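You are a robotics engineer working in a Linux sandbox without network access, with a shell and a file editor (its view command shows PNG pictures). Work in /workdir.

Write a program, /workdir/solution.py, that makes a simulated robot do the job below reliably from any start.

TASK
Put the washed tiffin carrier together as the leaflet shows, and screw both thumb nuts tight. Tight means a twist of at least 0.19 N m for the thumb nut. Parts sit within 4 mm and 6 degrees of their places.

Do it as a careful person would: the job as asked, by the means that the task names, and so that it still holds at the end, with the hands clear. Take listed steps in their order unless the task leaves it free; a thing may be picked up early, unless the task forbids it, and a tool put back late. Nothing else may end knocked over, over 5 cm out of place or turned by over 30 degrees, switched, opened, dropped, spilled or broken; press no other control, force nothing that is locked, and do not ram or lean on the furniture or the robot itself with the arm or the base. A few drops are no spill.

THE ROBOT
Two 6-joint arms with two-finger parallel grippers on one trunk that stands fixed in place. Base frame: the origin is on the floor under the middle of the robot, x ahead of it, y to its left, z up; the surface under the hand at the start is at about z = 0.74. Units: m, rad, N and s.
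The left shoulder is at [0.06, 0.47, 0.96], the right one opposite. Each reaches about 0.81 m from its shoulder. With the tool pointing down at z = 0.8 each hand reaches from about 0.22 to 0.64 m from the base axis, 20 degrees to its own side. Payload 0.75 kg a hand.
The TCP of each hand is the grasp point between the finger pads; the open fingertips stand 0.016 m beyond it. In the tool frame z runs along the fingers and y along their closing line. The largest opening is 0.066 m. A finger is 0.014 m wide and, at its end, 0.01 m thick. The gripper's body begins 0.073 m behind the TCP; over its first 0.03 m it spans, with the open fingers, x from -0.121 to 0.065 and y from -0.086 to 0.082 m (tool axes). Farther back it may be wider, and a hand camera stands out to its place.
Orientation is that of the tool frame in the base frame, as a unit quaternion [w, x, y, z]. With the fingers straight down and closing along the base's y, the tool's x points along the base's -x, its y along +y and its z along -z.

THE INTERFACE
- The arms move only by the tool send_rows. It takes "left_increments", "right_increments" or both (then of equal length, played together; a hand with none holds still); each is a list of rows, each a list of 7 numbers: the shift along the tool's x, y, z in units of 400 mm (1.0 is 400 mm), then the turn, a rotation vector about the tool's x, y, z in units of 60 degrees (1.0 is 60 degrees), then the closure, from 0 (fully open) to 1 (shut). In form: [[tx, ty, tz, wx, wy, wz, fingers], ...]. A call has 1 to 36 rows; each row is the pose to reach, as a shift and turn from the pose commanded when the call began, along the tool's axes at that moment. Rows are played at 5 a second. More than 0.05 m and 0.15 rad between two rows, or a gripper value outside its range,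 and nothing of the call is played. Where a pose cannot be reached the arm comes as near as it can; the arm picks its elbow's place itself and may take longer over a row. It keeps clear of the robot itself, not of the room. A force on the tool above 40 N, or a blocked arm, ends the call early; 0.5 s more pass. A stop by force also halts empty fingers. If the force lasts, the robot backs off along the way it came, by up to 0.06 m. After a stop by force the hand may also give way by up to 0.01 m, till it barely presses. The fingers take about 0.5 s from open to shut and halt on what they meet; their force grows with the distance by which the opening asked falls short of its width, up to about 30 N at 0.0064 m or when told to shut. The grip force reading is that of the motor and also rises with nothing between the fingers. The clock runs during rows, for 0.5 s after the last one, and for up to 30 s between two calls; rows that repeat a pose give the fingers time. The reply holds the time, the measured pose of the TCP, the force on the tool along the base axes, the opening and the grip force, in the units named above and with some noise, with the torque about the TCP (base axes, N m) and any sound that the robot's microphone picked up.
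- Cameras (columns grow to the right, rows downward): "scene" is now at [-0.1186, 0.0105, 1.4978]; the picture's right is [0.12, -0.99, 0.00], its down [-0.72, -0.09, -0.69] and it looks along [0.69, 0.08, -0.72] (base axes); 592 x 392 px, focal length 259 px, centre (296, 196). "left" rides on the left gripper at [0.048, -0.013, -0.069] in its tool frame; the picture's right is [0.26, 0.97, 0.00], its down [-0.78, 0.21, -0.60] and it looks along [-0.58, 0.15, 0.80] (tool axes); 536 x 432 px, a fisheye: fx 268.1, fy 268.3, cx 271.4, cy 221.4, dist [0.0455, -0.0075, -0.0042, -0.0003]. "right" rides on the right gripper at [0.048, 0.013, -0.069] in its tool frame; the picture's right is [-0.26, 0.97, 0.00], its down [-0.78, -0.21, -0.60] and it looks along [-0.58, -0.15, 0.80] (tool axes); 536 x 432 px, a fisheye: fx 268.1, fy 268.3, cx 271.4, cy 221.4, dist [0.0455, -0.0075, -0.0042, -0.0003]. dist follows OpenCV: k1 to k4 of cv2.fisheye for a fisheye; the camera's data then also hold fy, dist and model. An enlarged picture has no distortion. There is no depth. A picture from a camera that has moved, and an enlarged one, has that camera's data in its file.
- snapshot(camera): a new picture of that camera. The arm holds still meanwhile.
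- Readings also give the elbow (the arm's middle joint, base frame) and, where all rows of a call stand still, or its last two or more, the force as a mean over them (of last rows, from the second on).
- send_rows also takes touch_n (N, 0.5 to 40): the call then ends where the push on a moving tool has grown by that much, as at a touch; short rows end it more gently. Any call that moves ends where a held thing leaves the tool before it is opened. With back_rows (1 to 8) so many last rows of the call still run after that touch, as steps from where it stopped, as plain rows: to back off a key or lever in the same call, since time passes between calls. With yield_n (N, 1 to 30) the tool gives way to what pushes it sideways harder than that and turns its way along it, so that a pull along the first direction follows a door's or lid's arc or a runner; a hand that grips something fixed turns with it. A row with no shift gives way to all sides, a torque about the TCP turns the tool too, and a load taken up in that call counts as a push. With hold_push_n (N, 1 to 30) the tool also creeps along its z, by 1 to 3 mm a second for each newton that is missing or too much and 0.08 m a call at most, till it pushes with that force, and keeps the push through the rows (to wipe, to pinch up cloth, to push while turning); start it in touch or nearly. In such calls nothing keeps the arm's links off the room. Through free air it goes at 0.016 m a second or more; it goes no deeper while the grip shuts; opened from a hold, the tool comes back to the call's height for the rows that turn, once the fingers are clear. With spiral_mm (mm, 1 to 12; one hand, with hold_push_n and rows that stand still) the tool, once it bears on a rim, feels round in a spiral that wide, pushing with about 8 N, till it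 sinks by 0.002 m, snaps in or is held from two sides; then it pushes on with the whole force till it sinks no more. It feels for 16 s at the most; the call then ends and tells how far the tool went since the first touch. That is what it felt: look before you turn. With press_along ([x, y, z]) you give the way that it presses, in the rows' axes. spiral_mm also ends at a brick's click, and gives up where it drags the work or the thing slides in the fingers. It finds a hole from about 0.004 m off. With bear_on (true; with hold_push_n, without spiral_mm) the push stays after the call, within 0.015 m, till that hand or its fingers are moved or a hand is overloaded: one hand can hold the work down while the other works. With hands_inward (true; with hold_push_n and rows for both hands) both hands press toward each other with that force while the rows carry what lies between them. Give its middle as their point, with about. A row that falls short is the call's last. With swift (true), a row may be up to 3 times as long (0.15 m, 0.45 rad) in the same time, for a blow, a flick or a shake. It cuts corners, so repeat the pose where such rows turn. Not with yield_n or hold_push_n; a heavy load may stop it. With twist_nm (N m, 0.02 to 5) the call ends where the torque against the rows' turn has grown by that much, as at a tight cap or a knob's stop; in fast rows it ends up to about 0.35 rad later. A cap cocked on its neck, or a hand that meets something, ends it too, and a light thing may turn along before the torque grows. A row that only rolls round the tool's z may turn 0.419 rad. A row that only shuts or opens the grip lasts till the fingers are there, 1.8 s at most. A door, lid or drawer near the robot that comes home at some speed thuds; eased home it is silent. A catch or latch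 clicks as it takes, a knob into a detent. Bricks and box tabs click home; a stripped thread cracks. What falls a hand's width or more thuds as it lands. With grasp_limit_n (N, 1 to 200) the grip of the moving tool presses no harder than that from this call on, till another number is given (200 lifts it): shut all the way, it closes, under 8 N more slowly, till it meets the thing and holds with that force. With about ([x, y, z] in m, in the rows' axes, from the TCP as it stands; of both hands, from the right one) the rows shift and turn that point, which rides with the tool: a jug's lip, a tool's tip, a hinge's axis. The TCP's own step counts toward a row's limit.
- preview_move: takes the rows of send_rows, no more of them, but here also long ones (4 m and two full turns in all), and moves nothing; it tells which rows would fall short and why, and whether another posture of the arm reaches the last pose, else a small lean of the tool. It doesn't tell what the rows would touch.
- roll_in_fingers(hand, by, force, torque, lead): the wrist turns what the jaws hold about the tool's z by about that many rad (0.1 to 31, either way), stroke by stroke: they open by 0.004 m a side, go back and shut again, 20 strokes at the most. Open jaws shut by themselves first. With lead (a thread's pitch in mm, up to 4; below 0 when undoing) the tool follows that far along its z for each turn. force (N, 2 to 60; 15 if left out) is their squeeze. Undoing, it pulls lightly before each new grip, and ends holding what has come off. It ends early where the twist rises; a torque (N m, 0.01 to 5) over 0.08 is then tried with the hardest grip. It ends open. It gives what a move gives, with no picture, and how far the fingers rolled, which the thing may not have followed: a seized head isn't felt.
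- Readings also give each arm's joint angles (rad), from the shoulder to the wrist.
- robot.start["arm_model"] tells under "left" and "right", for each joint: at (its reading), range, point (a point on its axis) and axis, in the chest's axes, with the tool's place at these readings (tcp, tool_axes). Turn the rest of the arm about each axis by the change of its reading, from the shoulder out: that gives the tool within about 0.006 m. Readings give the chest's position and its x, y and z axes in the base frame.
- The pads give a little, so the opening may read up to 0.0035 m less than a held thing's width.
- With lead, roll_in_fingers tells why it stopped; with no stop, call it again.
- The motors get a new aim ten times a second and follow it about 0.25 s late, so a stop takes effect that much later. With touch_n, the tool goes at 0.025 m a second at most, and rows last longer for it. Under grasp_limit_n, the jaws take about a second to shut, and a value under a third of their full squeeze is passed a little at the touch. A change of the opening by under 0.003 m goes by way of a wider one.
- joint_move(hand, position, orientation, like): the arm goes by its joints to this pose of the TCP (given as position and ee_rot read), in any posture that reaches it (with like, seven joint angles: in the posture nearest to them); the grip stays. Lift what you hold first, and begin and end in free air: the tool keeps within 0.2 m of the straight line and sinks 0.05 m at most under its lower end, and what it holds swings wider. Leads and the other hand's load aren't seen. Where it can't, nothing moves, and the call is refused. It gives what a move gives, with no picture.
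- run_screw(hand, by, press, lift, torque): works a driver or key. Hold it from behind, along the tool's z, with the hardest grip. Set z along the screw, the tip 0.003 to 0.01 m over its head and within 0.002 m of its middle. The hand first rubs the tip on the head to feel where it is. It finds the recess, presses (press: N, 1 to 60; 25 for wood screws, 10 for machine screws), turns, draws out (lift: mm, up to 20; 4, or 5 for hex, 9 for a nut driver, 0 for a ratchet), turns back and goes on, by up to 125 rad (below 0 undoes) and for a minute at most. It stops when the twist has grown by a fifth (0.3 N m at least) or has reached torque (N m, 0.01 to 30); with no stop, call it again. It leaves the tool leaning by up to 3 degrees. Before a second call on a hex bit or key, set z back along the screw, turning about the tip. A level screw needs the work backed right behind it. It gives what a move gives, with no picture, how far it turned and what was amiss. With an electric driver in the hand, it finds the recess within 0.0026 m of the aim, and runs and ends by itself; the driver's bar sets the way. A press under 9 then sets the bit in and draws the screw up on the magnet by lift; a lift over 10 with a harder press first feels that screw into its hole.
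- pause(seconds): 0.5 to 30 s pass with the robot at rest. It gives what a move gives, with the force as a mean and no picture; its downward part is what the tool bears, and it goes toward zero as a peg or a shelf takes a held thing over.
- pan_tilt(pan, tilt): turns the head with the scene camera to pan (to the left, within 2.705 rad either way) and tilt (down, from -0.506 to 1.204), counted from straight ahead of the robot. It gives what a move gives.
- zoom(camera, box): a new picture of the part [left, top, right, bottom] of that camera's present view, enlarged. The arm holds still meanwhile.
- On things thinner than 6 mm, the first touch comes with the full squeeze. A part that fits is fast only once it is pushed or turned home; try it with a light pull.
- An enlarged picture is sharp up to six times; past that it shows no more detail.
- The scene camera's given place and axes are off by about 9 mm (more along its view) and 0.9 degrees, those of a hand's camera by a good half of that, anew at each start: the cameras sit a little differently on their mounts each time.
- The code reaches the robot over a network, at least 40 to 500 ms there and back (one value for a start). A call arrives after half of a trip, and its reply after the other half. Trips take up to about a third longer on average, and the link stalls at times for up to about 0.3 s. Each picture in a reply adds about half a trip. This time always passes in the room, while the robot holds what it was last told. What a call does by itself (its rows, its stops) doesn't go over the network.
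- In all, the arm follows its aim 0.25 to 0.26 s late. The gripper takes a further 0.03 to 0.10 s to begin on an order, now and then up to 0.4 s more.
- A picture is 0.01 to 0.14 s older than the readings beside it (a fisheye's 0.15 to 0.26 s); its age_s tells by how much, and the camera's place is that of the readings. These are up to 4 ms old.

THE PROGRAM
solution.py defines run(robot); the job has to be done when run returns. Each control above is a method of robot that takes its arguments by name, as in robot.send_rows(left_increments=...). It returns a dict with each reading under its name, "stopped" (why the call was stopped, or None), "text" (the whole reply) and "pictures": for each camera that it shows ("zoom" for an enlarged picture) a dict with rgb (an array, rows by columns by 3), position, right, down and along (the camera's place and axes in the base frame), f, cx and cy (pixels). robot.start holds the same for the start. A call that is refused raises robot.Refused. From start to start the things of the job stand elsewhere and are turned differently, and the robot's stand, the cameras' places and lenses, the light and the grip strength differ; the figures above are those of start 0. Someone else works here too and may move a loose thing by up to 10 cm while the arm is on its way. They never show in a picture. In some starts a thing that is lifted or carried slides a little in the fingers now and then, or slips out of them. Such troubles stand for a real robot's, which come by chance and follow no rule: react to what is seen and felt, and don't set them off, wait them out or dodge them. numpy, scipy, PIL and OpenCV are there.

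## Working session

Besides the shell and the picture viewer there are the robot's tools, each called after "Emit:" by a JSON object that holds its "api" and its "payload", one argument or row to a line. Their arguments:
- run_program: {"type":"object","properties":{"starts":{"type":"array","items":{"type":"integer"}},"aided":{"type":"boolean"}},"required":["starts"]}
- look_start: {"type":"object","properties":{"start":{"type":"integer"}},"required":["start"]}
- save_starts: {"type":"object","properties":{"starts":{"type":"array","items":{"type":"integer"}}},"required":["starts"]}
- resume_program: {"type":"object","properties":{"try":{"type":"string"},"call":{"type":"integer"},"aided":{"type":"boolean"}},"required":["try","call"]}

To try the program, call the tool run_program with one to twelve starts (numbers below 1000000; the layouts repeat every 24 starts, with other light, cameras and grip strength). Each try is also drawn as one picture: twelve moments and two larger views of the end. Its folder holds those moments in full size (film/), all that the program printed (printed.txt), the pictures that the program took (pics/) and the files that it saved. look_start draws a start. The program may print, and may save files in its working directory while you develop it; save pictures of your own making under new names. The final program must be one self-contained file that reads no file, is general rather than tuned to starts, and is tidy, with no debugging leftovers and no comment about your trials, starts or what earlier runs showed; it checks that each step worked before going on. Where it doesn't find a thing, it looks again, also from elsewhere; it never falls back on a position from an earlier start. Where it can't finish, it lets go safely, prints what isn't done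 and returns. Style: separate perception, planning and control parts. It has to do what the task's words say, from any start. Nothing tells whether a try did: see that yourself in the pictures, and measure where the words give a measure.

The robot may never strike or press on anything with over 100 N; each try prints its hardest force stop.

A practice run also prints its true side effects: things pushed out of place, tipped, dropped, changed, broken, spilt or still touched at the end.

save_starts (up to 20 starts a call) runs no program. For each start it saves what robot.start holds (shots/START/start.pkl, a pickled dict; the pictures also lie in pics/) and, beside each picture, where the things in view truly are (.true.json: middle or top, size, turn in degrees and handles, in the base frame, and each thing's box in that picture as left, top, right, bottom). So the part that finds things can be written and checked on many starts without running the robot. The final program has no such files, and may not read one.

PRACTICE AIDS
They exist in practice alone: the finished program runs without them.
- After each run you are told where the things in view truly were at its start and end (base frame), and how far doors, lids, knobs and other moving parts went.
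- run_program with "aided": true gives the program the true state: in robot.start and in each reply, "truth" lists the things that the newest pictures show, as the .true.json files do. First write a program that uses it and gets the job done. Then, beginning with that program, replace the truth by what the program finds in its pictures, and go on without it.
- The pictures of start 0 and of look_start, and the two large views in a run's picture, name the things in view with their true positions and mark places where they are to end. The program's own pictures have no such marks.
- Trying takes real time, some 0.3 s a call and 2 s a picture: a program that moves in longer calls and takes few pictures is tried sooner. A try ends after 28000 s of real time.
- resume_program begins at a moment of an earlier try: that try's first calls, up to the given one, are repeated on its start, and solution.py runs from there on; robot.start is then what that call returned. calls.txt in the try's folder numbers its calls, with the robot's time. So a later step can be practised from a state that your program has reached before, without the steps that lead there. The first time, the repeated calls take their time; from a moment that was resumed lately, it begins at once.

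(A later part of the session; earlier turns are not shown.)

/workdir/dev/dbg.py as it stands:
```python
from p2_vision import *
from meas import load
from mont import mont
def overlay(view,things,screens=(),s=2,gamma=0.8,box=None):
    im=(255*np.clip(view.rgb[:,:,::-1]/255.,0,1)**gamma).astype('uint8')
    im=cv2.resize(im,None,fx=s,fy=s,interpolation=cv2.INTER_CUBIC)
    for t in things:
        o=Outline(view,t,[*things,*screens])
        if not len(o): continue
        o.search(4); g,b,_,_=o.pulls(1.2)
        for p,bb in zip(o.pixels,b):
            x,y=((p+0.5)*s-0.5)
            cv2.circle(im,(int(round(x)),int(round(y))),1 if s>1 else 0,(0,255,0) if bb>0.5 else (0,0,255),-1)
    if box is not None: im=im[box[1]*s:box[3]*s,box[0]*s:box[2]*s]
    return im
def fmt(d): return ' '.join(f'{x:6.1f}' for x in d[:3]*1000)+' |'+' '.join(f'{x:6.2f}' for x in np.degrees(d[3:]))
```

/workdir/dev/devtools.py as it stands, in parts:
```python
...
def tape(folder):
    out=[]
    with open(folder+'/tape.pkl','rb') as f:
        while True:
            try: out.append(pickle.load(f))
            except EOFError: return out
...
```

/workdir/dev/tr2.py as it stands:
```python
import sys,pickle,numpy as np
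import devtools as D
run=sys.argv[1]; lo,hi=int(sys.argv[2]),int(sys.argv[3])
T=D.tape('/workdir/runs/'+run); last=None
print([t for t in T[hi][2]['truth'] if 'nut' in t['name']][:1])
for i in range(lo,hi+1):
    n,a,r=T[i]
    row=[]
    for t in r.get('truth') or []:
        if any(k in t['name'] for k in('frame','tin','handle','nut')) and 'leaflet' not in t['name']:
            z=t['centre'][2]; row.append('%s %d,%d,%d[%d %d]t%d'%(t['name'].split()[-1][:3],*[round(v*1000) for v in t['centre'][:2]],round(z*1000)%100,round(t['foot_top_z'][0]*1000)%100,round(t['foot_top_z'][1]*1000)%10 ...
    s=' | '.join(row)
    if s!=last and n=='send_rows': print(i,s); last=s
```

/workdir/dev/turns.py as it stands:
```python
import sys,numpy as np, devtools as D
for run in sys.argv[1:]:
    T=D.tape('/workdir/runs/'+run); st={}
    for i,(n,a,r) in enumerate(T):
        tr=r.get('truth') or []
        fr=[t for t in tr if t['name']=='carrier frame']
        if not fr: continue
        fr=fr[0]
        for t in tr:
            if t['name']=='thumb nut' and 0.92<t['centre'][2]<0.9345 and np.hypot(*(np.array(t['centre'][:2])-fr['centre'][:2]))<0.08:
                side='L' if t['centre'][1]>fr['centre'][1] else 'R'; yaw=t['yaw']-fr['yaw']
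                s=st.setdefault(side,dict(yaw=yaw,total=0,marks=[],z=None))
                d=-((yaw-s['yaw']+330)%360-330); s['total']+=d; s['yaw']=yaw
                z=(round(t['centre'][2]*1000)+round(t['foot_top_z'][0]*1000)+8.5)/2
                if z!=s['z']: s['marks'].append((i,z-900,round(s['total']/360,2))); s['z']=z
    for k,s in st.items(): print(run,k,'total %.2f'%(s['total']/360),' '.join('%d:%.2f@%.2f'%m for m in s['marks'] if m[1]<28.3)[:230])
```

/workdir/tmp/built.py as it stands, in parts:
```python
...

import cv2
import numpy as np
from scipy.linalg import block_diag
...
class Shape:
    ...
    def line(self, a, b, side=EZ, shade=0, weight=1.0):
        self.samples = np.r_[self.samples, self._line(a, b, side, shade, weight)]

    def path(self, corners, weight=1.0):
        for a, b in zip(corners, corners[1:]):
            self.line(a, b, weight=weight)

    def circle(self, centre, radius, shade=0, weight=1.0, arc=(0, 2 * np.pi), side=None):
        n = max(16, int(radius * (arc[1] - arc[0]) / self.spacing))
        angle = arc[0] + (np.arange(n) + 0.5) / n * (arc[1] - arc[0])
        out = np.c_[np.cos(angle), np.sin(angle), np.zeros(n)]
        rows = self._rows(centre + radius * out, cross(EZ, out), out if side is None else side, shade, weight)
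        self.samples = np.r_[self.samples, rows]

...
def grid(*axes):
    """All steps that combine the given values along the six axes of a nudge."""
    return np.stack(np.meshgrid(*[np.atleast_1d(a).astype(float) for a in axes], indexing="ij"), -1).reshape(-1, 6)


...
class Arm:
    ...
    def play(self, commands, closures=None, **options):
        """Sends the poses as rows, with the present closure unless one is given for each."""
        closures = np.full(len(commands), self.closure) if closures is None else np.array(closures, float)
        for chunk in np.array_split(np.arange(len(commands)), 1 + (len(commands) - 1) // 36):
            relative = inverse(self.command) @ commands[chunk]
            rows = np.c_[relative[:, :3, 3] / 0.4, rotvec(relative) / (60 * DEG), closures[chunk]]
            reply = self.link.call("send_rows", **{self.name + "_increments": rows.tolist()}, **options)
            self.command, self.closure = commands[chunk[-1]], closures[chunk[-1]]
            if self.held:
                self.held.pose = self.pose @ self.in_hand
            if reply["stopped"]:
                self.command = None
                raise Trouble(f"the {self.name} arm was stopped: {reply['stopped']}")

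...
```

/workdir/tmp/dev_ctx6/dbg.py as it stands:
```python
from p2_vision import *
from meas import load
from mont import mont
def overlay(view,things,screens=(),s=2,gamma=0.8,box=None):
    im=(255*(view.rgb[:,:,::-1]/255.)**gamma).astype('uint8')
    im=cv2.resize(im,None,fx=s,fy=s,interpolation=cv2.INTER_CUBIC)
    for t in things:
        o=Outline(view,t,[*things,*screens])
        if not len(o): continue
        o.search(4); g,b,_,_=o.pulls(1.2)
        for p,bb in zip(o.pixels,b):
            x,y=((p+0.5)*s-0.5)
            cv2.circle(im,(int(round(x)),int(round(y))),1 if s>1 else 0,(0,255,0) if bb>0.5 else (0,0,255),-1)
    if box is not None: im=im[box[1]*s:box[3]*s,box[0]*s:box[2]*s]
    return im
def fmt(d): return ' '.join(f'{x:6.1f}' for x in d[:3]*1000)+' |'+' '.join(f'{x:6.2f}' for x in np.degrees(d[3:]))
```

```bash
cd /workdir/dev; cat > snd.py <<'EOF'
import sys,numpy as np, devtools as D
for run in sys.argv[1:]:
    T=D.tape('/workdir/runs/'+run); keys={}
    for i,(n,a,r) in enumerate(T):
        for k,v in r.items():
            if k.startswith(('left_','right_')) or k in('pictures','text','truth','time_s','arm_model','chest position','chest axes','head pan, tilt'): continue
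            if v is None: continue
            keys.setdefault(k,[]).append((i,str(v)[:60]))
    print(run)
    for k,v in keys.items(): print('  ',k,len(v),v[:12] if len(v)<40 else v[:2])
EOF
python snd.py 031_start{25,31,48,37} | cut -c1-600; python - <<'EOF'
import sys; sys.path.insert(0,'/workdir/dev')
import devtools as D
T=D.tape('/workdir/runs/031_start25'); print(T[507][2]['text'][:1500])
EOF
```

```text
031_start25
   taken 156 [(2, ''), (5, '')]
   left joints allow a turn about the tool's z of 203 [(3, '[2.443, -3.491]'), (26, '[2.967, -2.967]')]
   right joints allow a turn about the tool's z of 207 [(6, '[3.491, -2.443]'), (31, '[2.967, -2.967]')]
   3.00 times; it has an f, cx and cy of its own 12 [(9, ''), (10, ''), (16, ''), (17, ''), (562, ''), (563, ''), (597, ''), (598, ''), (654, ''), (655, ''), (698, ''), (699, '')]
   6.00 times; it has an f, cx and cy of its own 71 [(11, ''), (12, '')]
   4.47 times; it has an f, cx and cy of its own 1 [(36, '')]
   2.55 times; it has an f, cx and cy of its own 3 [(42, ''), (91, ''), (224, '')]
   5.99 times; it has an f, cx and cy of its own 1 [(65, '')]
   5.96 times; it has an f, cx and cy of its own 1 [(68, '')]
   2.72 times; it has an f, cx and cy of its own 1 [(86, '')]
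   4.32 times; it has an f, cx and cy of its own 1 [(87, '')]
   4.96 times; it has an f, cx and cy of its own 1 [(92, '')]
   2.57 times; it has an f, cx and cy of its own 5 [(96, ''), (202, ''), (209, ''), (229, ''), (335, '')]
   4.90 times; it has an f, cx and cy of its own 1 [(97, '')]
   2.49 times; it has an f, cx and cy of its own 3 [(101, ''), (234, ''), (241, '')]
   5.17 times; it has an f, cx and cy of its own 1 [(102, '')]
   2.27 times; it has an f, cx and cy of its own 2 [(108, ''), (145, '')]
   2.73 times; it has an f, cx and cy of its own 2 [(123, ''), (160, '')]
   4.31 times; it has an f, cx and cy of its own 1 [(124, '')]
   2.58 times; it has an f, cx and cy of its own 4 [(128, ''), (133, ''), (356, ''), (362, '')]
   4.91 times; it has an f, cx and cy of its own 3 [(129, ''), (134, ''), (166, '')]
   2.51 times; it has an f, cx and cy of its own 1 [(138, '')]
   5.15 times; it has an f, cx and cy of its own 1 [(139, '')]
   4.30 times; it has an f, cx and cy of its own 1 [(161, '')]
   2.56 times; it has an f, cx and cy of its own 1 [(165, '')]
   2.48 times; it has an f, cx and cy of its own 1 [(170, '')]
   5.16 times; it has an f, cx and cy of its own 1 [(171, '')]
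   2.38 times; it has an f, cx and cy of its own 1 [(177, '')]
   5.52 times; it has an f, cx and cy of its own 1 [(178, '')]
   2.68 times; it has an f, cx and cy of its own 1 [(192, '')]
   4.79 times; it has an f, cx and cy of its own 1 [(193, '')]
   2.62 times; it has an f, cx and cy of its own 2 [(197, ''), (346, '')]
   5.11 times; it has an f, cx and cy of its own 1 [(198, '')]
   5.40 times; it has an f, cx and cy of its own 1 [(203, '')]
   5.41 times; it has an f, cx and cy of its own 1 [(210, '')]
   4.62 times; it has an f, cx and cy of its own 1 [(225, '')]
   4.64 times; it has an f, cx and cy of its own 1 [(230, '')]
   4.97 times; it has an f, cx and cy of its own 1 [(235, '')]
   5.01 times; it has an f, cx and cy of its own 2 [(242, ''), (656, '')]
   2.52 times; it has an f, cx and cy of its own 1 [(248, '')]
   2.50 times; it has an f, cx and cy of its own 1 [(258, '')]
   5.48 times; it has an f, cx and cy of its own 2 [(259, ''), (347, '')]
   2.47 times; it has an f, cx and cy of its own 1 [(263, '')]
   5.63 times; it has an f, cx and cy of its own 1 [(264, '')]
   2.41 times; it has an f, cx and cy of its own 4 [(268, ''), (274, ''), (302, ''), (397, '')]
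   5.85 times; it has an f, cx and cy of its own 1 [(269, '')]
   5.86 times; it has an f, cx and cy of its own 1 [(275, '')]
   2.43 times; it has an f, cx and cy of its own 2 [(281, ''), (286, '')]
   2.42 times; it has an f, cx and cy of its own 5 [(294, ''), (369, ''), (374, ''), (381, ''), (389, '')]
   2.40 times; it has an f, cx and cy of its own 4 [(311, ''), (318, ''), (405, ''), (415, '')]
   2.39 times; it has an f, cx and cy of its own 1 [(328, '')]
   2.61 times; it has an f, cx and cy of its own 1 [(351, '')]
   5.54 times; it has an f, cx and cy of its own 1 [(352, '')]
   5.77 times; it has an f, cx and cy of its own 2 [(357, ''), (363, '')]
   2.20 times; it has an f, cx and cy of its own 1 [(518, '')]
   2.18 times; it has an f, cx and cy of its own 1 [(558, '')]
   4.99 times; it has an f, cx and cy of its own 1 [(564, '')]
   stopped 1 [(589, 'stopped in row 2 (left hand): the held thing left the tool; ')]
   stopped in row 2 (left hand) 1 [(589, 'the held thing left the tool; the commanded pose is now the ')]
   5.00 times; it has an f, cx and cy of its own 1 [(599, '')]
   2.16 times; it has an f, cx and cy of its own 2 [(650, ''), (694, '')]
   5.02 times; it has an f, cx and cy of its own 1 [(700, '')]
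   2.17 times; it has an f, cx and cy of its own 1 [(739, '')]
031_start31
   taken 142 [(2, ''), (5, '')]
   left joints allow a turn about the tool's z of 120 [(3, '[2.443, -3.491]'), (26, '[2.967, -2.967]')]
   right joints allow a turn about the tool's z of 185 [(6, '[3.491, -2.443]'), (31, '[2.967, -2.967]')]
   3.00 times; it has an f, cx and cy of its own 8 [(9, ''), (10, ''), (16, ''), (17, ''), (82, ''), (83, ''), (600, ''), (601, '')]
   6.00 times; it has an f, cx and cy of its own 29 [(11, ''), (12, ''), (18, ''), (20, ''), (23, ''), (56, ''), (64, ''), (84, ''), (86, ''), (89, ''), (90, ''), (91, '')]
   5.99 times; it has an f, cx and cy of its own 25 [(13, ''), (14, ''), (19, ''), (21, ''), (24, ''), (25, ''), (59, ''), (85, ''), (87, ''), (190, ''), (318, ''), (331, '')]
   4.14 times; it has an f, cx and cy of its own 2 [(15, ''), (22, '')]
   2.51 times; it has an f, cx and cy of its own 1 [(39, '')]
   2.52 times; it has an f, cx and cy of its own 1 [(44, '')]
   3.91 times; it has an f, cx and cy of its own 1 [(46, '')]
   2.56 times; it has an f, cx and cy of its own 2 [(51, ''), (284, '')]
   4.00 times; it has an f, cx and cy of its own 1 [(72, '')]
   5.15 times; it has an f, cx and cy of its own 1 [(75, '')]
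   5.35 times; it has an f, cx and cy of its own 1 [(80, '')]
   5.06 times; it has an f, cx and cy of its own 1 [(88, '')]
   2.47 times; it has an f, cx and cy of its own 1 [(95, '')]
   4.85 times; it has an f, cx and cy of its own 1 [(104, '')]
   5.05 times; it has an f, cx and cy of its own 1 [(107, '')]
   5.30 times; it has an f, cx and cy of its own 1 [(112, '')]
   0.65 times; it has an f, cx and cy of its own 1 [(118, '')]
   2.69 times; it has an f, cx and cy of its own 3 [(131, ''), (163, ''), (196, '')]
   3.68 times; it has an f, cx and cy of its own 1 [(132, '')]
   2.48 times; it has an f, cx and cy of its own 2 [(136, ''), (206, '')]
   4.21 times; it has an f, cx and cy of its own 1 [(137, '')]
   2.41 times; it has an f, cx and cy of its own 4 [(141, ''), (338, ''), (392, ''), (444, '')]
   4.42 times; it has an f, cx and cy of its own 2 [(142, ''), (234, '')]
   2.27 times; it has an f, cx and cy of its own 2 [(148, ''), (180, '')]
   5.23 times; it has an f, cx and cy of its own 2 [(149, ''), (181, '')]
   3.64 times; it has an f, cx and cy of its own 1 [(164, '')]
   2.55 times; it has an f, cx and cy of its own 1 [(168, '')]
   4.22 times; it has an f, cx and cy of its own 2 [(169, ''), (202, '')]
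   2.50 times; it has an f, cx and cy of its own 2 [(173, ''), (382, '')]
   4.41 times; it has an f, cx and cy of its own 1 [(174, '')]
   3.65 times; it has an f, cx and cy of its own 1 [(197, '')]
   2.54 times; it has an f, cx and cy of its own 2 [(201, ''), (371, '')]
   4.45 times; it has an f, cx and cy of its own 1 [(207, '')]
   2.40 times; it has an f, cx and cy of its own 4 [(213, ''), (346, ''), (354, ''), (455, '')]
   4.75 times; it has an f, cx and cy of its own 1 [(214, '')]
   2.71 times; it has an f, cx and cy of its own 1 [(228, '')]
   4.13 times; it has an f, cx and cy of its own 1 [(229, '')]
   2.64 times; it has an f, cx and cy of its own 1 [(233, '')]
   2.58 times; it has an f, cx and cy of its own 1 [(238, '')]
   4.65 times; it has an f, cx and cy of its own 1 [(239, '')]
   2.57 times; it has an f, cx and cy of its own 1 [(245, '')]
   4.66 times; it has an f, cx and cy of its own 1 [(246, '')]
   1.90 times; it has an f, cx and cy of its own 1 [(260, '')]
   3.87 times; it has an f, cx and cy of its own 1 [(261, '')]
   1.87 times; it has an f, cx and cy of its own 1 [(265, '')]
   3.99 times; it has an f, cx and cy of its own 1 [(266, '')]
   1.82 times; it has an f, cx and cy of its own 1 [(270, '')]
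   4.15 times; it has an f, cx and cy of its own 1 [(271, '')]
   1.81 times; it has an f, cx and cy of its own 1 [(277, '')]
   4.26 times; it has an f, cx and cy of its own 1 [(278, '')]
   2.65 times; it has an f, cx and cy of its own 1 [(294, '')]
   4.56 times; it has an f, cx and cy of its own 1 [(295, '')]
   2.62 times; it has an f, cx and cy of its own 1 [(299, '')]
   4.70 times; it has an f, cx and cy of its own 1 [(300, '')]
   2.59 times; it has an f, cx and cy of its own 1 [(304, '')]
   4.86 times; it has an f, cx and cy of its own 2 [(305, ''), (311, '')]
   2.60 times; it has an f, cx and cy of its own 1 [(310, '')]
   2.42 times; it has an f, cx and cy of its own 5 [(317, ''), (322, ''), (330, ''), (398, ''), (435, '')]
   2.38 times; it has an f, cx and cy of its own 1 [(364, '')]
   4.82 times; it has an f, cx and cy of its own 1 [(383, '')]
   2.45 times; it has an f, cx and cy of its own 1 [(387, '')]
   5.01 times; it has an f, cx and cy of its own 1 [(388, '')]
   5.14 times; it has an f, cx and cy of its own 1 [(393, '')]
   5.13 times; it has an f, cx and cy of its own 1 [(399, '')]
   2.44 times; it has an f, cx and cy of its own 3 [(405, ''), (410, ''), (418, '')]
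   2.43 times; it has an f, cx and cy of its own 1 [(426, '')]
   2.19 times; it has an f, cx and cy of its own 1 [(565, '')]
   2.20 times; it has an f, cx and cy of its own 1 [(596, '')]
   4.20 times; it has an f, cx and cy of its own 1 [(602, '')]
031_start48
   taken 135 [(2, ''), (5, '')]
   left joints allow a turn about the tool's z of 154 [(3, '[2.443, -3.491]'), (26, '[2.967, -2.967]')]
   right joints allow a turn about the tool's z of 143 [(6, '[3.491, -2.443]'), (31, '[2.967, -2.967]')]
   3.00 times; it has an f, cx and cy of its own 8 [(9, ''), (10, ''), (16, ''), (17, ''), (535, ''), (536, ''), (576, ''), (577, '')]
   6.00 times; it has an f, cx and cy of its own 38 [(11, ''), (12, ''), (13, ''), (14, ''), (18, ''), (19, ''), (20, ''), (21, ''), (24, ''), (66, ''), (98, ''), (163, '')]
   5.73 times; it has an f, cx and cy of its own 2 [(15, ''), (22, '')]
   5.99 times; it has an f, cx and cy of its own 11 [(23, ''), (25, ''), (131, ''), (275, ''), (310, ''), (350, ''), (355, ''), (408, ''), (480, ''), (532, ''), (573, '')]
   2.58 times; it has an f, cx and cy of its own 4 [(39, ''), (249, ''), (290, ''), (298, '')]
   4.00 times; it has an f, cx and cy of its own 1 [(41, '')]
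   5.46 times; it has an f, cx and cy of its own 1 [(49, '')]
   5.44 times; it has an f, cx and cy of its own 1 [(52, '')]
   5.70 times; it has an f, cx and cy of its own 1 [(57, '')]
   2.62 times; it has an f, cx and cy of its own 1 [(71, '')]
   3.86 times; it has an f, cx and cy of its own 2 [(72, ''), (137, '')]
   2.44 times; it has an f, cx and cy of its own 1 [(76, '')]
   4.39 times; it has an f, cx and cy of its own 1 [(77, '')]
   2.37 times; it has an f, cx and cy of its own 2 [(81, ''), (178, '')]
   4.61 times; it has an f, cx and cy of its own 1 [(82, '')]
   2.27 times; it has an f, cx and cy of its own 2 [(88, ''), (114, '')]
   5.63 times; it has an f, cx and cy of its own 1 [(89, '')]
   2.56 times; it has an f, cx and cy of its own 1 [(104, '')]
   3.85 times; it has an f, cx and cy of its own 1 [(105, '')]
   2.35 times; it has an f, cx and cy of its own 1 [(109, '')]
   4.41 times; it has an f, cx and cy of its own 1 [(110, '')]
   4.60 times; it has an f, cx and cy of its own 2 [(115, ''), (174, '')]
   2.26 times; it has an f, cx and cy of its own 1 [(121, '')]
   5.65 times; it has an f, cx and cy of its own 1 [(122, '')]
   2.71 times; it has an f, cx and cy of its own 1 [(136, '')]
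   2.57 times; it has an f, cx and cy of its own 2 [(141, ''), (309, '')]
   4.43 times; it has an f, cx and cy of its own 1 [(142, '')]
   2.52 times; it has an f, cx and cy of its own 1 [(146, '')]
   4.62 times; it has an f, cx and cy of its own 1 [(147, '')]
   2.42 times; it has an f, cx and cy of its own 2 [(153, ''), (376, '')]
   4.95 times; it has an f, cx and cy of its own 1 [(154, '')]
   2.53 times; it has an f, cx and cy of its own 1 [(168, '')]
   4.36 times; it has an f, cx and cy of its own 1 [(169, '')]
   2.45 times; it has an f, cx and cy of its own 2 [(173, ''), (331, '')]
   4.82 times; it has an f, cx and cy of its own 1 [(179, '')]
   2.36 times; it has an f, cx and cy of its own 1 [(185, '')]
   4.85 times; it has an f, cx and cy of its own 1 [(186, '')]
   2.13 times; it has an f, cx and cy of its own 1 [(200, '')]
   4.17 times; it has an f, cx and cy of its own 1 [(201, '')]
   2.11 times; it has an f, cx and cy of its own 1 [(205, '')]
   4.29 times; it has an f, cx and cy of its own 1 [(206, '')]
   2.10 times; it has an f, cx and cy of its own 1 [(210, '')]
   4.28 times; it has an f, cx and cy of its own 1 [(211, '')]
   2.04 times; it has an f, cx and cy of its own 1 [(215, '')]
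   4.49 times; it has an f, cx and cy of its own 1 [(216, '')]
   2.01 times; it has an f, cx and cy of its own 1 [(222, '')]
   4.55 times; it has an f, cx and cy of its own 1 [(223, '')]
   2.59 times; it has an f, cx and cy of its own 2 [(229, ''), (255, '')]
   2.64 times; it has an f, cx and cy of its own 1 [(239, '')]
   4.98 times; it has an f, cx and cy of its own 1 [(240, '')]
   2.60 times; it has an f, cx and cy of its own 3 [(244, ''), (282, ''), (316, '')]
   5.21 times; it has an f, cx and cy of its own 1 [(245, '')]
   5.33 times; it has an f, cx and cy of its own 2 [(250, ''), (256, '')]
   2.61 times; it has an f, cx and cy of its own 3 [(262, ''), (267, ''), (274, '')]
   2.50 times; it has an f, cx and cy of its own 1 [(326, '')]
   4.79 times; it has an f, cx and cy of its own 1 [(327, '')]
   4.96 times; it has an f, cx and cy of its own 1 [(332, '')]
   2.41 times; it has an f, cx and cy of its own 4 [(336, ''), (342, ''), (384, ''), (394, '')]
   5.12 times; it has an f, cx and cy of its own 1 [(337, '')]
   5.11 times; it has an f, cx and cy of its own 1 [(343, '')]
   2.43 times; it has an f, cx and cy of its own 4 [(349, ''), (354, ''), (361, ''), (369, '')]
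   2.20 times; it has an f, cx and cy of its own 1 [(463, '')]
   2.18 times; it has an f, cx and cy of its own 1 [(531, '')]
   4.47 times; it has an f, cx and cy of its own 2 [(537, ''), (578, '')]
   2.17 times; it has an f, cx and cy of its own 1 [(572, '')]
031_start37
   taken 141 [(2, ''), (5, '')]
   left joints allow a turn about the tool's z of 143 [(3, '[2.443, -3.491]'), (26, '[2.967, -2.967]')]
   right joints allow a turn about the tool's z of 169 [(6, '[3.491, -2.443]'), (33, '[2.967, -2.967]')]
   3.00 times; it has an f, cx and cy of its own 8 [(9, ''), (10, ''), (16, ''), (17, ''), (559, ''), (560, ''), (602, ''), (603, '')]
   5.99 times; it has an f, cx and cy of its own 17 [(11, ''), (12, ''), (13, ''), (19, ''), (20, ''), (21, ''), (210, ''), (245, ''), (295, ''), (311, ''), (334, ''), (368, '')]
   6.00 times; it has an f, cx and cy of its own 31 [(14, ''), (18, ''), (24, ''), (25, ''), (67, ''), (104, ''), (141, ''), (178, ''), (275, ''), (280, ''), (287, ''), (303, '')]
   5.23 times; it has an f, cx and cy of its own 2 [(15, ''), (262, '')]
   5.22 times; it has an f, cx and cy of its own 2 [(22, ''), (268, '')]
   4.81 times; it has an f, cx and cy of its own 1 [(23, '')]
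   0.99 times; it has an f, cx and cy of its own 1 [(29, '')]
   2.46 times; it has an f, cx and cy of its own 2 [(41, ''), (256, '')]
   4.07 times; it has an f, cx and cy of its own 1 [(43, '')]
   5.03 times; it has an f, cx and cy of its own 2 [(51, ''), (169, '')]
   5.43 times; it has an f, cx and cy of its own 1 [(54, '')]
   5.65 times; it has an f, cx and cy of its own 1 [(59, '')]
   2.73 times; it has an f, cx and cy of its own 2 [(72, ''), (146, '')]
   3.90 times; it has an f, cx and cy of its own 1 [(73, '')]
   2.61 times; it has an f, cx and cy of its own 2 [(77, ''), (82, '')]
   4.47 times; it has an f, cx and cy of its own 3 [(78, ''), (83, ''), (226, '')]
   2.53 times; it has an f, cx and cy of its own 1 [(87, '')]
   4.71 times; it has an f, cx and cy of its own 1 [(88, '')]
   2.26 times; it has an f, cx and cy of its own 1 [(94, '')]
   5.64 times; it has an f, cx and cy of its own 1 [(95, '')]
   2.11 times; it has an f, cx and cy of its own 1 [(109, '')]
   3.91 times; it has an f, cx and cy of its own 1 [(110, '')]
   1.92 times; it has an f, cx and cy of its own 3 [(114, ''), (119, ''), (220, '')]
   4.49 times; it has an f, cx and cy of its own 2 [(115, ''), (561, '')]
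   4.48 times; it has an f, cx and cy of its own 2 [(120, ''), (604, '')]
   1.93 times; it has an f, cx and cy of its own 1 [(124, '')]
   4.66 times; it has an f, cx and cy of its own 1 [(125, '')]
   2.03 times; it has an f, cx and cy of its own 1 [(131, '')]
   5.63 times; it has an f, cx and cy of its own 1 [(132, '')]
   3.87 times; it has an f, cx and cy of its own 1 [(147, '')]
   2.56 times; it has an f, cx and cy of its own 3 [(151, ''), (156, ''), (183, '')]
   4.46 times; it has an f, cx and cy of its own 1 [(152, '')]
   4.44 times; it has an f, cx and cy of its own 1 [(157, '')]
   2.48 times; it has an f, cx and cy of its own 2 [(161, ''), (339, '')]
   4.70 times; it has an f, cx and cy of its own 2 [(162, ''), (189, '')]
   2.38 times; it has an f, cx and cy of its own 1 [(168, '')]
   4.38 times; it has an f, cx and cy of its own 1 [(184, '')]
   2.45 times; it has an f, cx and cy of its own 2 [(188, ''), (344, '')]
   2.37 times; it has an f, cx and cy of its own 1 [(193, '')]
   4.90 times; it has an f, cx and cy of its own 1 [(194, '')]
   2.36 times; it has an f, cx and cy of its own 1 [(200, '')]
   4.93 times; it has an f, cx and cy of its own 1 [(201, '')]
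   1.95 times; it has an f, cx and cy of its own 1 [(215, '')]
   4.16 times; it has an f, cx and cy of its own 1 [(216, '')]
   4.27 times; it has an f, cx and cy of its own 1 [(221, '')]
   1.88 times; it has an f, cx and cy of its own 1 [(225, '')]
   1.86 times; it has an f, cx and cy of its own 1 [(232, '')]
   4.54 times; it has an f, cx and cy of its own 1 [(233, '')]
   2.58 times; it has an f, cx and cy of its own 2 [(240, ''), (327, '')]
   2.50 times; it has an f, cx and cy of its own 1 [(251, '')]
   4.89 times; it has an f, cx and cy of its own 1 [(252, '')]
   5.04 times; it has an f, cx and cy of its own 1 [(257, '')]
   2.41 times; it has an f, cx and cy of its own 4 [(261, ''), (267, ''), (302, ''), (393, '')]
   2.43 times; it has an f, cx and cy of its own 4 [(274, ''), (279, ''), (286, ''), (375, '')]
   2.42 times; it has an f, cx and cy of its own 2 [(294, ''), (384, '')]
   2.40 times; it has an f, cx and cy of its own 6 [(310, ''), (320, ''), (349, ''), (355, ''), (401, ''), (412, '')]
   4.99 times; it has an f, cx and cy of its own 1 [(340, '')]
   5.14 times; it has an f, cx and cy of its own 1 [(345, '')]
   5.33 times; it has an f, cx and cy of its own 1 [(350, '')]
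   5.32 times; it has an f, cx and cy of its own 1 [(356, '')]
   2.44 times; it has an f, cx and cy of its own 2 [(362, ''), (367, '')]
   2.19 times; it has an f, cx and cy of its own 1 [(491, '')]
   2.20 times; it has an f, cx and cy of its own 1 [(555, '')]
   2.21 times; it has an f, cx and cy of its own 1 [(598, '')]
time_s: 986.0
left_position: [0.399, 0.0649, 0.9457]
left_ee_rot: [0.229, 0.699, -0.633, 0.239]
left_force: [1.0, -1.4, -0.2]
left_wrist_torque: [0.04, 0.05, 0.0]
left_gripper_width: 0.0253
left_finger_force: 7.0
left_joint angles: [0.703, 0.349, 0.0, 1.634, 0.693, 0.777, 1.96]
left_elbow: [0.1836, 0.3679, 1.2233]
right_position: [0.3832, -0.0864, 0.9408]
right_ee_rot: [0.027, 0.835, 0.549, 0.009]
right_force: [-4.0, -1.8, -0.1]
right_wrist_torque: [0.03, -0.01, 0.34]
right_gripper_width: 0.0252
right_finger_force: 24.1
right_joint angles: [0.894, 0.538, 0.0, 1.192, -0.058, 1.41, 2.882]
right_elbow: [0.1875, -0.3105, 1.1865]
right joints allow a turn about the tool's z of: [0.175, -5.934]
chest position: [0.0, -0.0001, 0.96]
chest axes: [[1.0, 0.0, -0.0001], [0.0, 1.0, 0.0], [0.0001, 0.0, 1.0]]
head pan, tilt: [-0.002, 0.85]
```

```bash
cd /workdir/dev; for r in $(ls ../runs | grep -E '^0(1[6-9]|2[0-5]|2[89]|30)'); do if [ -f ../runs/$r/tape.pkl ]; then python turns.py $r 2>/dev/null | sed -E 's/ [0-9]+:28.25@[0-9.]+//g' | cut -c1-200; else echo $r no tape; fi; done
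```

```text
018_start0 L total 0.00 
019_start0 L total 1.91 
020_start0 L total 6.94 21:27.75@5.58 31:27.25@6.41 33:27.75@6.58 39:27.25@6.99
021_start0 L total -0.00 1:28.25@-0.00
022_start0 L total 4.83 
022_start0 R total 4.83
023_start0 R total 1.55 25:27.75@0.66 35:27.25@1.16 36:27.75@1.16 37:27.25@1.23 39:27.75@1.31 40:27.25@1.38
023_start0 L total 0.01
024_start0 no tape
025_start0 R total 0.00 
028_start0 no tape
028_start1 no tape
029_start0 no tape
029_start1 no tape
029_start2 no tape
030_start0 R total -0.03 
030_start3 L total 0.06 
```

```bash
cd /workdir/dev; python tr2.py 020_start0 15 60 2>&1 | cut -c1-230 | cut -d'|' -f1,4- | head -30; grep -v -e picture -e ' obs ' -e truth ../runs/020_start0/log.txt | tail -30 | cut -c1-130; echo; grep -v -e picture -e ' obs ' -e truth ../runs/023_start0/log.txt | tail -22 | cut -c1-130
```

```text
Traceback (most recent call last):
  File "/workdir/dev/tr2.py", line 5, in <module>
    print([t for t in T[hi][2]['truth'] if 'nut' in t['name']][:1])
                      ~^^^^
IndexError: list index out of range
 735.3 #255 start tcp [ 75.1   0.7 196.1] yaw 6.6 [-1.0, 2.2, -2.6] [-0.04, -0.04, 0.0] 0.0244 []
 738.0 #257 down tcp [ 75.1   0.5 195.8] yaw 6.5 [2.1, -3.7, 2.8] [-0.01, -0.02, 0.0] 0.0244 []
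 739.8 #259 first tcp [ 75.2  -0.2 195.8] yaw -22.9 [-0.1, 0.8, -3.4] [-0.17, -0.46, 0.11] 0.0246 []
 837.8 #270 run down tcp [ 76.5  -0.7 191.8] yaw -22.9 [-0.6, 0.9, 0.1] [-0.01, -0.34, 0.07] 0.0246 []
 837.8 #270 checkpoint 270
 841.9 #272 stroke 31 tcp [ 76.7  -0.8 191.7] yaw -23.1 [0.7, -1.1, -0.2] [-0.02, -0.44, 0.08] 0.0246 []
 846.3 #274 stroke 32 tcp [ 76.2  -0.8 191.5] yaw -22.9 [-0.6, 0.7, -0.2] [-0.1, -0.6, 0.04] 0.0246 []
 850.4 #276 stroke 33 tcp [ 76.6  -1.1 191.3] yaw -23.1 [-0.5, 0.0, 0.0] [-0.02, -0.46, 0.12] 0.0246 []
 854.6 #278 stroke 34 tcp [ 76.7  -0.9 190.9] yaw -22.8 [-1.0, 1.2, 0.1] [-0.12, -0.36, 0.09] 0.0243 []
 858.9 #280 stroke 35 tcp [ 76.9  -1.3 190.4] yaw -22.9 [1.5, 0.1, 0.8] [-0.05, -0.46, 0.1] 0.0243 []
 863.1 #282 stroke 36 tcp [ 77.2  -0.7 189.8] yaw -23.0 [1.3, -2.1, 1.1] [0.03, -0.32, 0.1] 0.0243 []
 867.2 #284 stroke 37 tcp [ 76.8  -0.7 189.6] yaw -23.0 [0.5, 0.5, 0.7] [-0.08, -0.48, 0.07] 0.0243 []
 871.4 #286 stroke 38 tcp [ 77.3  -1.1 189.4] yaw -22.9 [-0.9, 2.0, -0.5] [-0.18, -0.48, 0.09] 0.0243 []
 875.5 #288 stroke 39 tcp [ 77.1  -1.3 189.2] yaw -22.9 [0.6, -0.3, 0.8] [-0.07, -0.48, 0.09] 0.0243 []
 879.7 #290 stroke 40 tcp [ 77.   -1.6 188.7] yaw -22.6 [0.4, -0.3, 0.1] [-0.11, -0.45, 0.11] 0.0242 []
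 883.6 #292 stroke 41 tcp [ 77.4  -0.2 188.3] yaw -22.9 [-2.0, 1.8, 1.3] [-0.11, -0.5, 0.09] 0.0243 []
 888.1 #294 stroke 42 tcp [ 81.8  -4.9 188.3] yaw -22.2 [2.9, -0.4, -0.7] [0.11, -0.15, 0.24] 0.0234 []
 892.1 #296 stopped tcp [ 88.8  -9.2 188.7] yaw -13.4 [0.2, 0.9, -0.2] [-0.08, -0.05, -0.05] 0.0 []

1195.4 #372 stroke 7 a 26 read 25.1 tz -0.08 [-0.3, 2.2, -0.1] [1.5, -1.8, 0.1] 0.0249 [(28.0, 0.919), (8.0, 0.92)] ([0.369, 0.028
1199.7 #374 stroke 8 a 0 read -0.6 tz -0.13 [1.0, 0.7, 0.1] [0.0, -2.2, 0.1] 0.0244 [(2.0, 0.919), (8.0, 0.92)] ([0.368, 0.028, 0.
1201.0 #375 stroke 8 a 26 read 25.1 tz -0.09 [-0.1, 1.0, 0.1] [1.4, -1.1, 0.6] 0.0244 [(-23.0, 0.919), (8.0, 0.92)] ([0.369, 0.028
1205.3 #377 stroke 9 a 0 read -0.5 tz -0.10 [0.1, -0.3, -0.5] [1.2, -1.4, 0.5] 0.0244 [(-51.0, 0.919), (8.0, 0.92)] ([0.368, 0.028
1206.6 #378 stroke 9 a 26 read 25.0 tz -0.22 [0.8, 1.6, -0.2] [0.8, -1.7, 0.8] 0.0244 [(-76.0, 0.919), (8.0, 0.92)] ([0.368, 0.028
1210.9 #380 stroke 10 a -20 read -20.5 tz -0.28 [-0.5, -0.7, -0.1] [2.4, -1.1, 0.2] 0.0248 [(-81.0, 0.919), (8.0, 0.92)] ([0.368, 
1212.2 #381 stroke 10 a -13 read -14.1 tz -0.30 [-0.9, -1.1, 0.8] [1.6, -2.7, -0.1] 0.0248 [(-88.0, 0.919), (8.0, 0.92)] ([0.368, 
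1213.6 #382 stroke 10 a -6 read -7.5 tz -0.39 [1.2, 2.9, 1.1] [1.8, -2.1, -0.5] 0.0248 [(-94.0, 0.919), (8.0, 0.92)] ([0.368, 0.02
1214.9 #383 stroke 10 a 0 read -1.0 tz -0.38 [2.3, 3.2, 1.8] [1.2, -2.1, 1.0] 0.0248 [(-99.0, 0.919), (8.0, 0.92)] ([0.368, 0.027,
1216.2 #384 stroke 10 a 6 read 5.7 tz -0.31 [2.5, 3.2, 0.0] [1.8, -2.0, 0.0] 0.0248 [(-99.0, 0.919), (8.0, 0.92)] ([0.368, 0.027, 
1217.6 #385 stroke 10 a 13 read 12.2 tz -0.21 [2.8, 3.5, 1.9] [1.2, -1.4, -0.6] 0.0243 [(-99.0, 0.919), (8.0, 0.92)] ([0.368, 0.02
1218.9 #386 stroke 10 a 20 read 18.2 tz -0.33 [2.0, 3.8, 1.0] [1.8, -1.9, 0.7] 0.0242 [(-101.0, 0.919), (8.0, 0.92)] ([0.368, 0.02
1220.3 #387 stroke 10 a 26 read 24.7 tz -0.47 [-0.5, 0.7, 0.9] [1.4, -3.3, 0.1] 0.0243 [(-104.0, 0.919), (8.0, 0.92)] ([0.368, 0.0
1224.3 #389 stroke 11 a -20 read -20.5 tz -0.34 [-1.0, 0.3, -0.6] [1.1, -1.1, 0.4] 0.0248 [(-105.0, 0.919), (8.0, 0.92)] ([0.368, 
1225.7 #390 stroke 11 a -13 read -14.0 tz -0.22 [0.3, 1.7, 1.0] [1.4, -1.7, -0.7] 0.0245 [(-105.0, 0.919), (8.0, 0.92)] ([0.368, 0
1227.0 #391 stroke 11 a -6 read -7.4 tz -0.31 [-0.3, 1.0, -0.5] [0.8, -1.5, -0.7] 0.0243 [(-105.0, 0.919), (8.0, 0.92)] ([0.368, 0
1228.4 #392 stroke 11 a 0 read -1.3 tz -0.46 [1.0, 1.8, 0.3] [1.5, -2.0, 0.1] 0.0244 [(-108.0, 0.919), (8.0, 0.92)] ([0.368, 0.028
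1229.7 #393 stroke 11 a 6 read 5.1 tz -0.48 [0.4, 0.6, -0.1] [0.4, -1.8, -0.4] 0.0245 [(-112.0, 0.919), (8.0, 0.92)] ([0.368, 0.02
1231.1 #394 stroke 11 a 13 read 11.8 tz -0.39 [1.0, 1.7, 0.7] [1.2, -2.4, -0.8] 0.0246 [(-112.0, 0.919), (8.0, 0.92)] ([0.368, 0.0
1232.4 #395 stroke 11 a 20 read 18.5 tz -0.32 [3.0, 4.7, 2.1] [1.0, -2.3, 0.1] 0.0246 [(-112.0, 0.919), (8.0, 0.92)] ([0.368, 0.02
1233.7 #396 stroke 11 a 26 read 24.9 tz -0.26 [0.5, 1.0, 0.0] [0.7, -1.7, 0.6] 0.0245 [(-112.0, 0.919), (8.0, 0.92)] ([0.368, 0.02
1235.7 #397 end read 0.1 tz 0.04 [-3.7, -4.2, -1.4] [0.6, -0.7, 0.4] 0.0345 [(-112.0, 0.919), (8.0, 0.92)] ([0.368, 0.028, 0.841],
```

```bash
cd /workdir/dev; python tr2.py 020_start0 15 40 2>&1 | cut -c1-230 | cut -d'|' -f1,4- | head -30; python tr2.py 031_start31 495 600 | cut -c1-230 | awk 'NR%3==0' | cut -d'|' -f1,4-
```

```text
[{'name': 'thumb nut', 'centre': [0.248, -0.093, 0.758], 'size': [0.026, 0.026, 0.017], 'yaw': 86.0, 'tilt': 0, 'foot_top_z': [0.75, 0.767]}]
15 fra 367,34,41[50 31]t0 | tin 368,33,84[56 11]t0 | lid 369,32,21[5 37]t0 | han 368,32,51[15 87]t0 | nut 248,-93,58[50 67]t0 | nut 373,108,28[20 37]t0
17 fra 367,34,41[50 32]t0 | tin 368,32,84[56 11]t0 | lid 369,32,21[5 37]t0 | han 368,32,51[15 87]t0 | nut 248,-93,58[50 67]t0 | nut 373,108,28[20 37]t0
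19 fra 367,34,41[50 32]t0 | tin 368,32,84[56 12]t0 | lid 369,31,21[5 38]t0 | han 369,32,51[15 87]t0 | nut 248,-93,58[50 67]t0 | nut 373,107,28[20 37]t0
21 fra 367,34,41[50 32]t0 | tin 367,33,84[56 12]t0 | lid 368,32,21[5 37]t0 | han 368,32,51[15 87]t0 | nut 248,-93,58[50 67]t0 | nut 373,107,28[19 37]t0
23 fra 367,33,41[50 32]t0 | tin 367,33,84[56 12]t0 | lid 368,32,21[5 38]t0 | han 368,32,51[15 87]t0 | nut 248,-93,58[50 67]t0 | nut 373,107,28[19 37]t0
25 fra 367,33,41[50 32]t0 | tin 367,33,84[56 12]t0 | lid 368,32,21[5 38]t0 | han 369,32,51[15 87]t0 | nut 248,-93,58[50 67]t0 | nut 373,107,28[19 36]t0
27 fra 367,33,41[50 32]t0 | tin 367,32,84[56 11]t0 | lid 367,32,21[5 37]t0 | han 368,32,52[15 89]t1 | nut 248,-93,58[50 67]t0 | nut 372,107,28[19 36]t0
29 fra 367,33,41[50 32]t0 | tin 367,32,84[56 12]t0 | lid 368,32,21[5 38]t0 | han 368,32,53[14 92]t2 | nut 248,-93,58[50 67]t0 | nut 372,107,28[19 36]t0
31 fra 367,33,41[50 32]t0 | tin 367,32,84[56 12]t0 | lid 368,32,21[5 38]t0 | han 368,33,54[14 95]t3 | nut 248,-93,58[50 67]t0 | nut 372,107,27[19 36]t0
33 fra 367,32,41[50 33]t1 | tin 367,32,84[56 12]t0 | lid 368,31,22[5 38]t0 | han 369,33,56[14 98]t4 | nut 248,-93,58[50 67]t0 | nut 372,106,28[19 36]t1
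35 fra 367,32,41[49 33]t1 | tin 368,31,84[56 13]t1 | lid 369,31,22[5 39]t1 | han 369,34,57[13 2]t5 | nut 248,-93,58[50 67]t0 | nut 373,105,28[19 36]t1
37 fra 367,31,41[49 33]t1 | tin 367,30,84[55 13]t1 | lid 368,30,22[5 39]t1 | han 368,33,59[13 4]t7 | nut 248,-93,58[50 67]t0 | nut 371,104,28[19 36]t1
39 fra 366,33,41[50 33]t0 | tin 366,32,84[56 12]t0 | lid 366,31,21[5 38]t0 | han 367,36,59[12 6]t7 | nut 248,-93,58[50 67]t0 | nut 374,105,27[19 36]t0
498 fra 376,15,41[50 31]t0 | tin 377,16,84[56 11]t0 | lid 378,16,21[5 37]t0 | han 376,16,51[15 87]t0 | nut 390,88,29[20 37]t0 | nut 362,-57,28[19 36]t0
504 fra 376,15,41[50 31]t0 | tin 377,16,83[56 11]t0 | lid 378,17,21[5 37]t0 | han 376,17,51[15 87]t0 | nut 390,88,29[20 37]t0 | nut 362,-57,27[19 36]t0
518 fra 376,15,41[50 31]t0 | tin 377,16,83[56 11]t0 | lid 377,16,21[5 37]t0 | han 376,16,51[15 88]t0 | nut 390,88,29[20 37]t0 | nut 361,-57,27[19 36]t0
521 fra 376,15,41[50 31]t0 | tin 376,15,84[56 11]t0 | lid 377,16,21[5 37]t0 | han 376,16,51[14 88]t1 | nut 390,88,29[20 37]t0 | nut 361,-57,27[19 36]t0
524 fra 376,16,41[50 31]t0 | tin 376,16,84[56 11]t0 | lid 377,16,21[5 37]t0 | han 376,16,51[14 88]t1 | nut 390,88,29[20 37]t0 | nut 361,-57,27[18 36]t0
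528 fra 376,16,41[50 31]t0 | tin 377,16,84[56 11]t0 | lid 378,16,21[5 37]t0 | han 376,16,51[14 88]t1 | nut 390,88,29[20 37]t0 | nut 362,-57,27[18 35]t0
531 fra 376,16,41[50 31]t0 | tin 377,16,83[56 11]t0 | lid 378,16,21[4 37]t0 | han 376,16,51[14 88]t1 | nut 390,88,29[20 37]t0 | nut 362,-57,27[18 35]t0
535 fra 376,16,41[50 31]t0 | tin 377,16,83[55 11]t0 | lid 378,16,21[4 37]t0 | han 376,16,51[14 88]t1 | nut 390,89,28[20 37]t0 | nut 362,-57,27[18 35]t0
547 fra 376,16,41[50 32]t0 | tin 377,16,84[55 12]t0 | lid 377,16,21[4 38]t0 | han 376,16,51[14 88]t1 | nut 390,88,29[20 37]t0 | nut 361,-57,26[18 35]t0
550 fra 376,16,41[50 31]t0 | tin 377,16,83[55 12]t0 | lid 377,16,21[4 38]t1 | han 376,16,51[14 88]t1 | nut 390,88,29[20 37]t0 | nut 361,-57,26[18 35]t0
555 fra 376,16,41[50 31]t0 | tin 376,15,83[55 12]t0 | lid 377,16,21[4 38]t1 | han 376,16,51[13 88]t1 | nut 390,88,29[20 37]t0 | nut 361,-57,26[18 35]t0
558 fra 375,16,41[50 31]t0 | tin 376,15,83[55 12]t0 | lid 377,16,21[4 38]t1 | han 376,16,51[13 88]t1 | nut 390,88,29[20 37]t0 | nut 361,-57,26[18 35]t0
584 fra 375,16,41[50 31]t0 | tin 376,15,84[55 12]t1 | lid 377,16,21[4 38]t1 | han 376,16,51[14 88]t1 | nut 390,88,29[20 37]t0 | nut 361,-57,27[18 36]t1
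589 fra 376,16,41[50 31]t0 | tin 377,15,84[55 12]t1 | lid 377,16,21[4 38]t1 | han 376,16,51[14 88]t1 | nut 391,88,29[20 37]t0 | nut 360,-57,27[18 36]t1
```

```bash
cd /workdir/dev; cat > ramp.py <<'EOF'
import sys,numpy as np, devtools as D
from scipy.spatial.transform import Rotation
import matplotlib; matplotlib.use('Agg'); import matplotlib.pyplot as plt
runs=sys.argv[1:]; fig,ax=plt.subplots(len(runs),1,figsize=(13,1.9*len(runs)),sharex=True,squeeze=False)
for run,A in zip(runs,ax[:,0]):
    T=D.tape('/workdir/runs/'+run); st={}; P={'L':[],'R':[]}
    for i,(n,a,r) in enumerate(T):
        tr=r.get('truth') or []
        fr=[t for t in tr if t['name']=='carrier frame']
        if not fr: continue
        fr=fr[0]
        for t in tr:
            if t['name']=='thumb nut' and 0.92<t['centre'][2]<0.9345 and np.hypot(*(np.array(t['centre'][:2])-fr['centre'][:2]))<0.08:
                side='L' if t['centre'][1]>fr['centre'][1] else 'R'; yaw=t['yaw']-fr['yaw']; h='left' if side=='L' else 'right'
                s=st.setdefault(side,dict(yaw=yaw,total=0))
                s['total']+=-((yaw-s['yaw']+330)%360-330); s['yaw']=yaw
                if n=='send_rows' and h+'_increments' in a and a[h+'_increments'][-1][6]>0.95 and abs(a[h+'_increments'][-1][5])>0.01:
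                    w,x,y,z=r[h+'_ee_rot']; tw=-Rotation.from_quat([x,y,z,w]).as_matrix()[:,2]@r[h+'_wrist_torque']
                    P[side].append((s['total']/360,tw,i))
    for k,c in(('L','r'),('R','b')):
        if P[k]: p=np.array(P[k]); A.plot(p[:,0],p[:,1],c+'.-',lw=.5,label='%s from #%d'%(k,p[0,2]))
    A.legend(fontsize=7,loc='upper left'); A.set_ylabel(run[-7:]); A.grid(); A.set_ylim(0,.6)
plt.tight_layout(); plt.savefig('/workdir/tmp/ramp.png',dpi=100)
EOF
python ramp.py 031_start{48,37,54,35,25,31} 2>&1 | tail -3
```

```text
    import matplotlib; matplotlib.use('Agg'); import matplotlib.pyplot as plt
    ^^^^^^^^^^^^^^^^^
ModuleNotFoundError: No module named 'matplotlib'
```

```bash
cd /workdir/dev; python - <<'EOF'
s=open('ramp.py').read()
s=s.replace("import matplotlib; matplotlib.use('Agg'); import matplotlib.pyplot as plt\n","import cv2\n")
s=s.replace("fig,ax=plt.subplots(len(runs),1,figsize=(13,1.9*len(runs)),sharex=True,squeeze=False)","ims=[]")
s=s.replace("for run,A in zip(runs,ax[:,0]):","for run in runs:")
s=s[:s.index("    for k,c in")]+'''    im=np.full((170,1300,3),255,np.uint8); X=lambda t:int((t-4.7)*480)+20; Y=lambda v:int(160-v*260)
    for t in np.arange(4.8,7.4,.2): cv2.line(im,(X(t),0),(X(t),160),(225,)*3); cv2.putText(im,'%.1f'%t,(X(t)-10,169),0,.35,(0,0,0))
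    for v in np.arange(0,.6,.1): cv2.line(im,(20,Y(v)),(1300,Y(v)),(225,)*3); cv2.putText(im,'%.1f'%v,(0,Y(v)+3),0,.33,(0,0,0))
    for j,(k,c) in enumerate((('L',(0,0,255)),('R',(255,0,0)))):
        p=[(X(a),Y(b)) for a,b,_ in P[k]]
        for q in p: cv2.circle(im,q,2,c,-1)
        if p: cv2.polylines(im,[np.array(p)],0,c); cv2.putText(im,'%s %s from #%d'%(run,k,P[k][0][2]),(120,14+14*j),0,.4,c)
    ims.append(im)
cv2.imwrite('/workdir/tmp/ramp.png',np.vstack(ims))
'''
open('ramp.py','w').write(s)
EOF
python ramp.py 031_start{48,37,54,35,25,31} 2>&1 | tail -3
```

```text
(no output)
```

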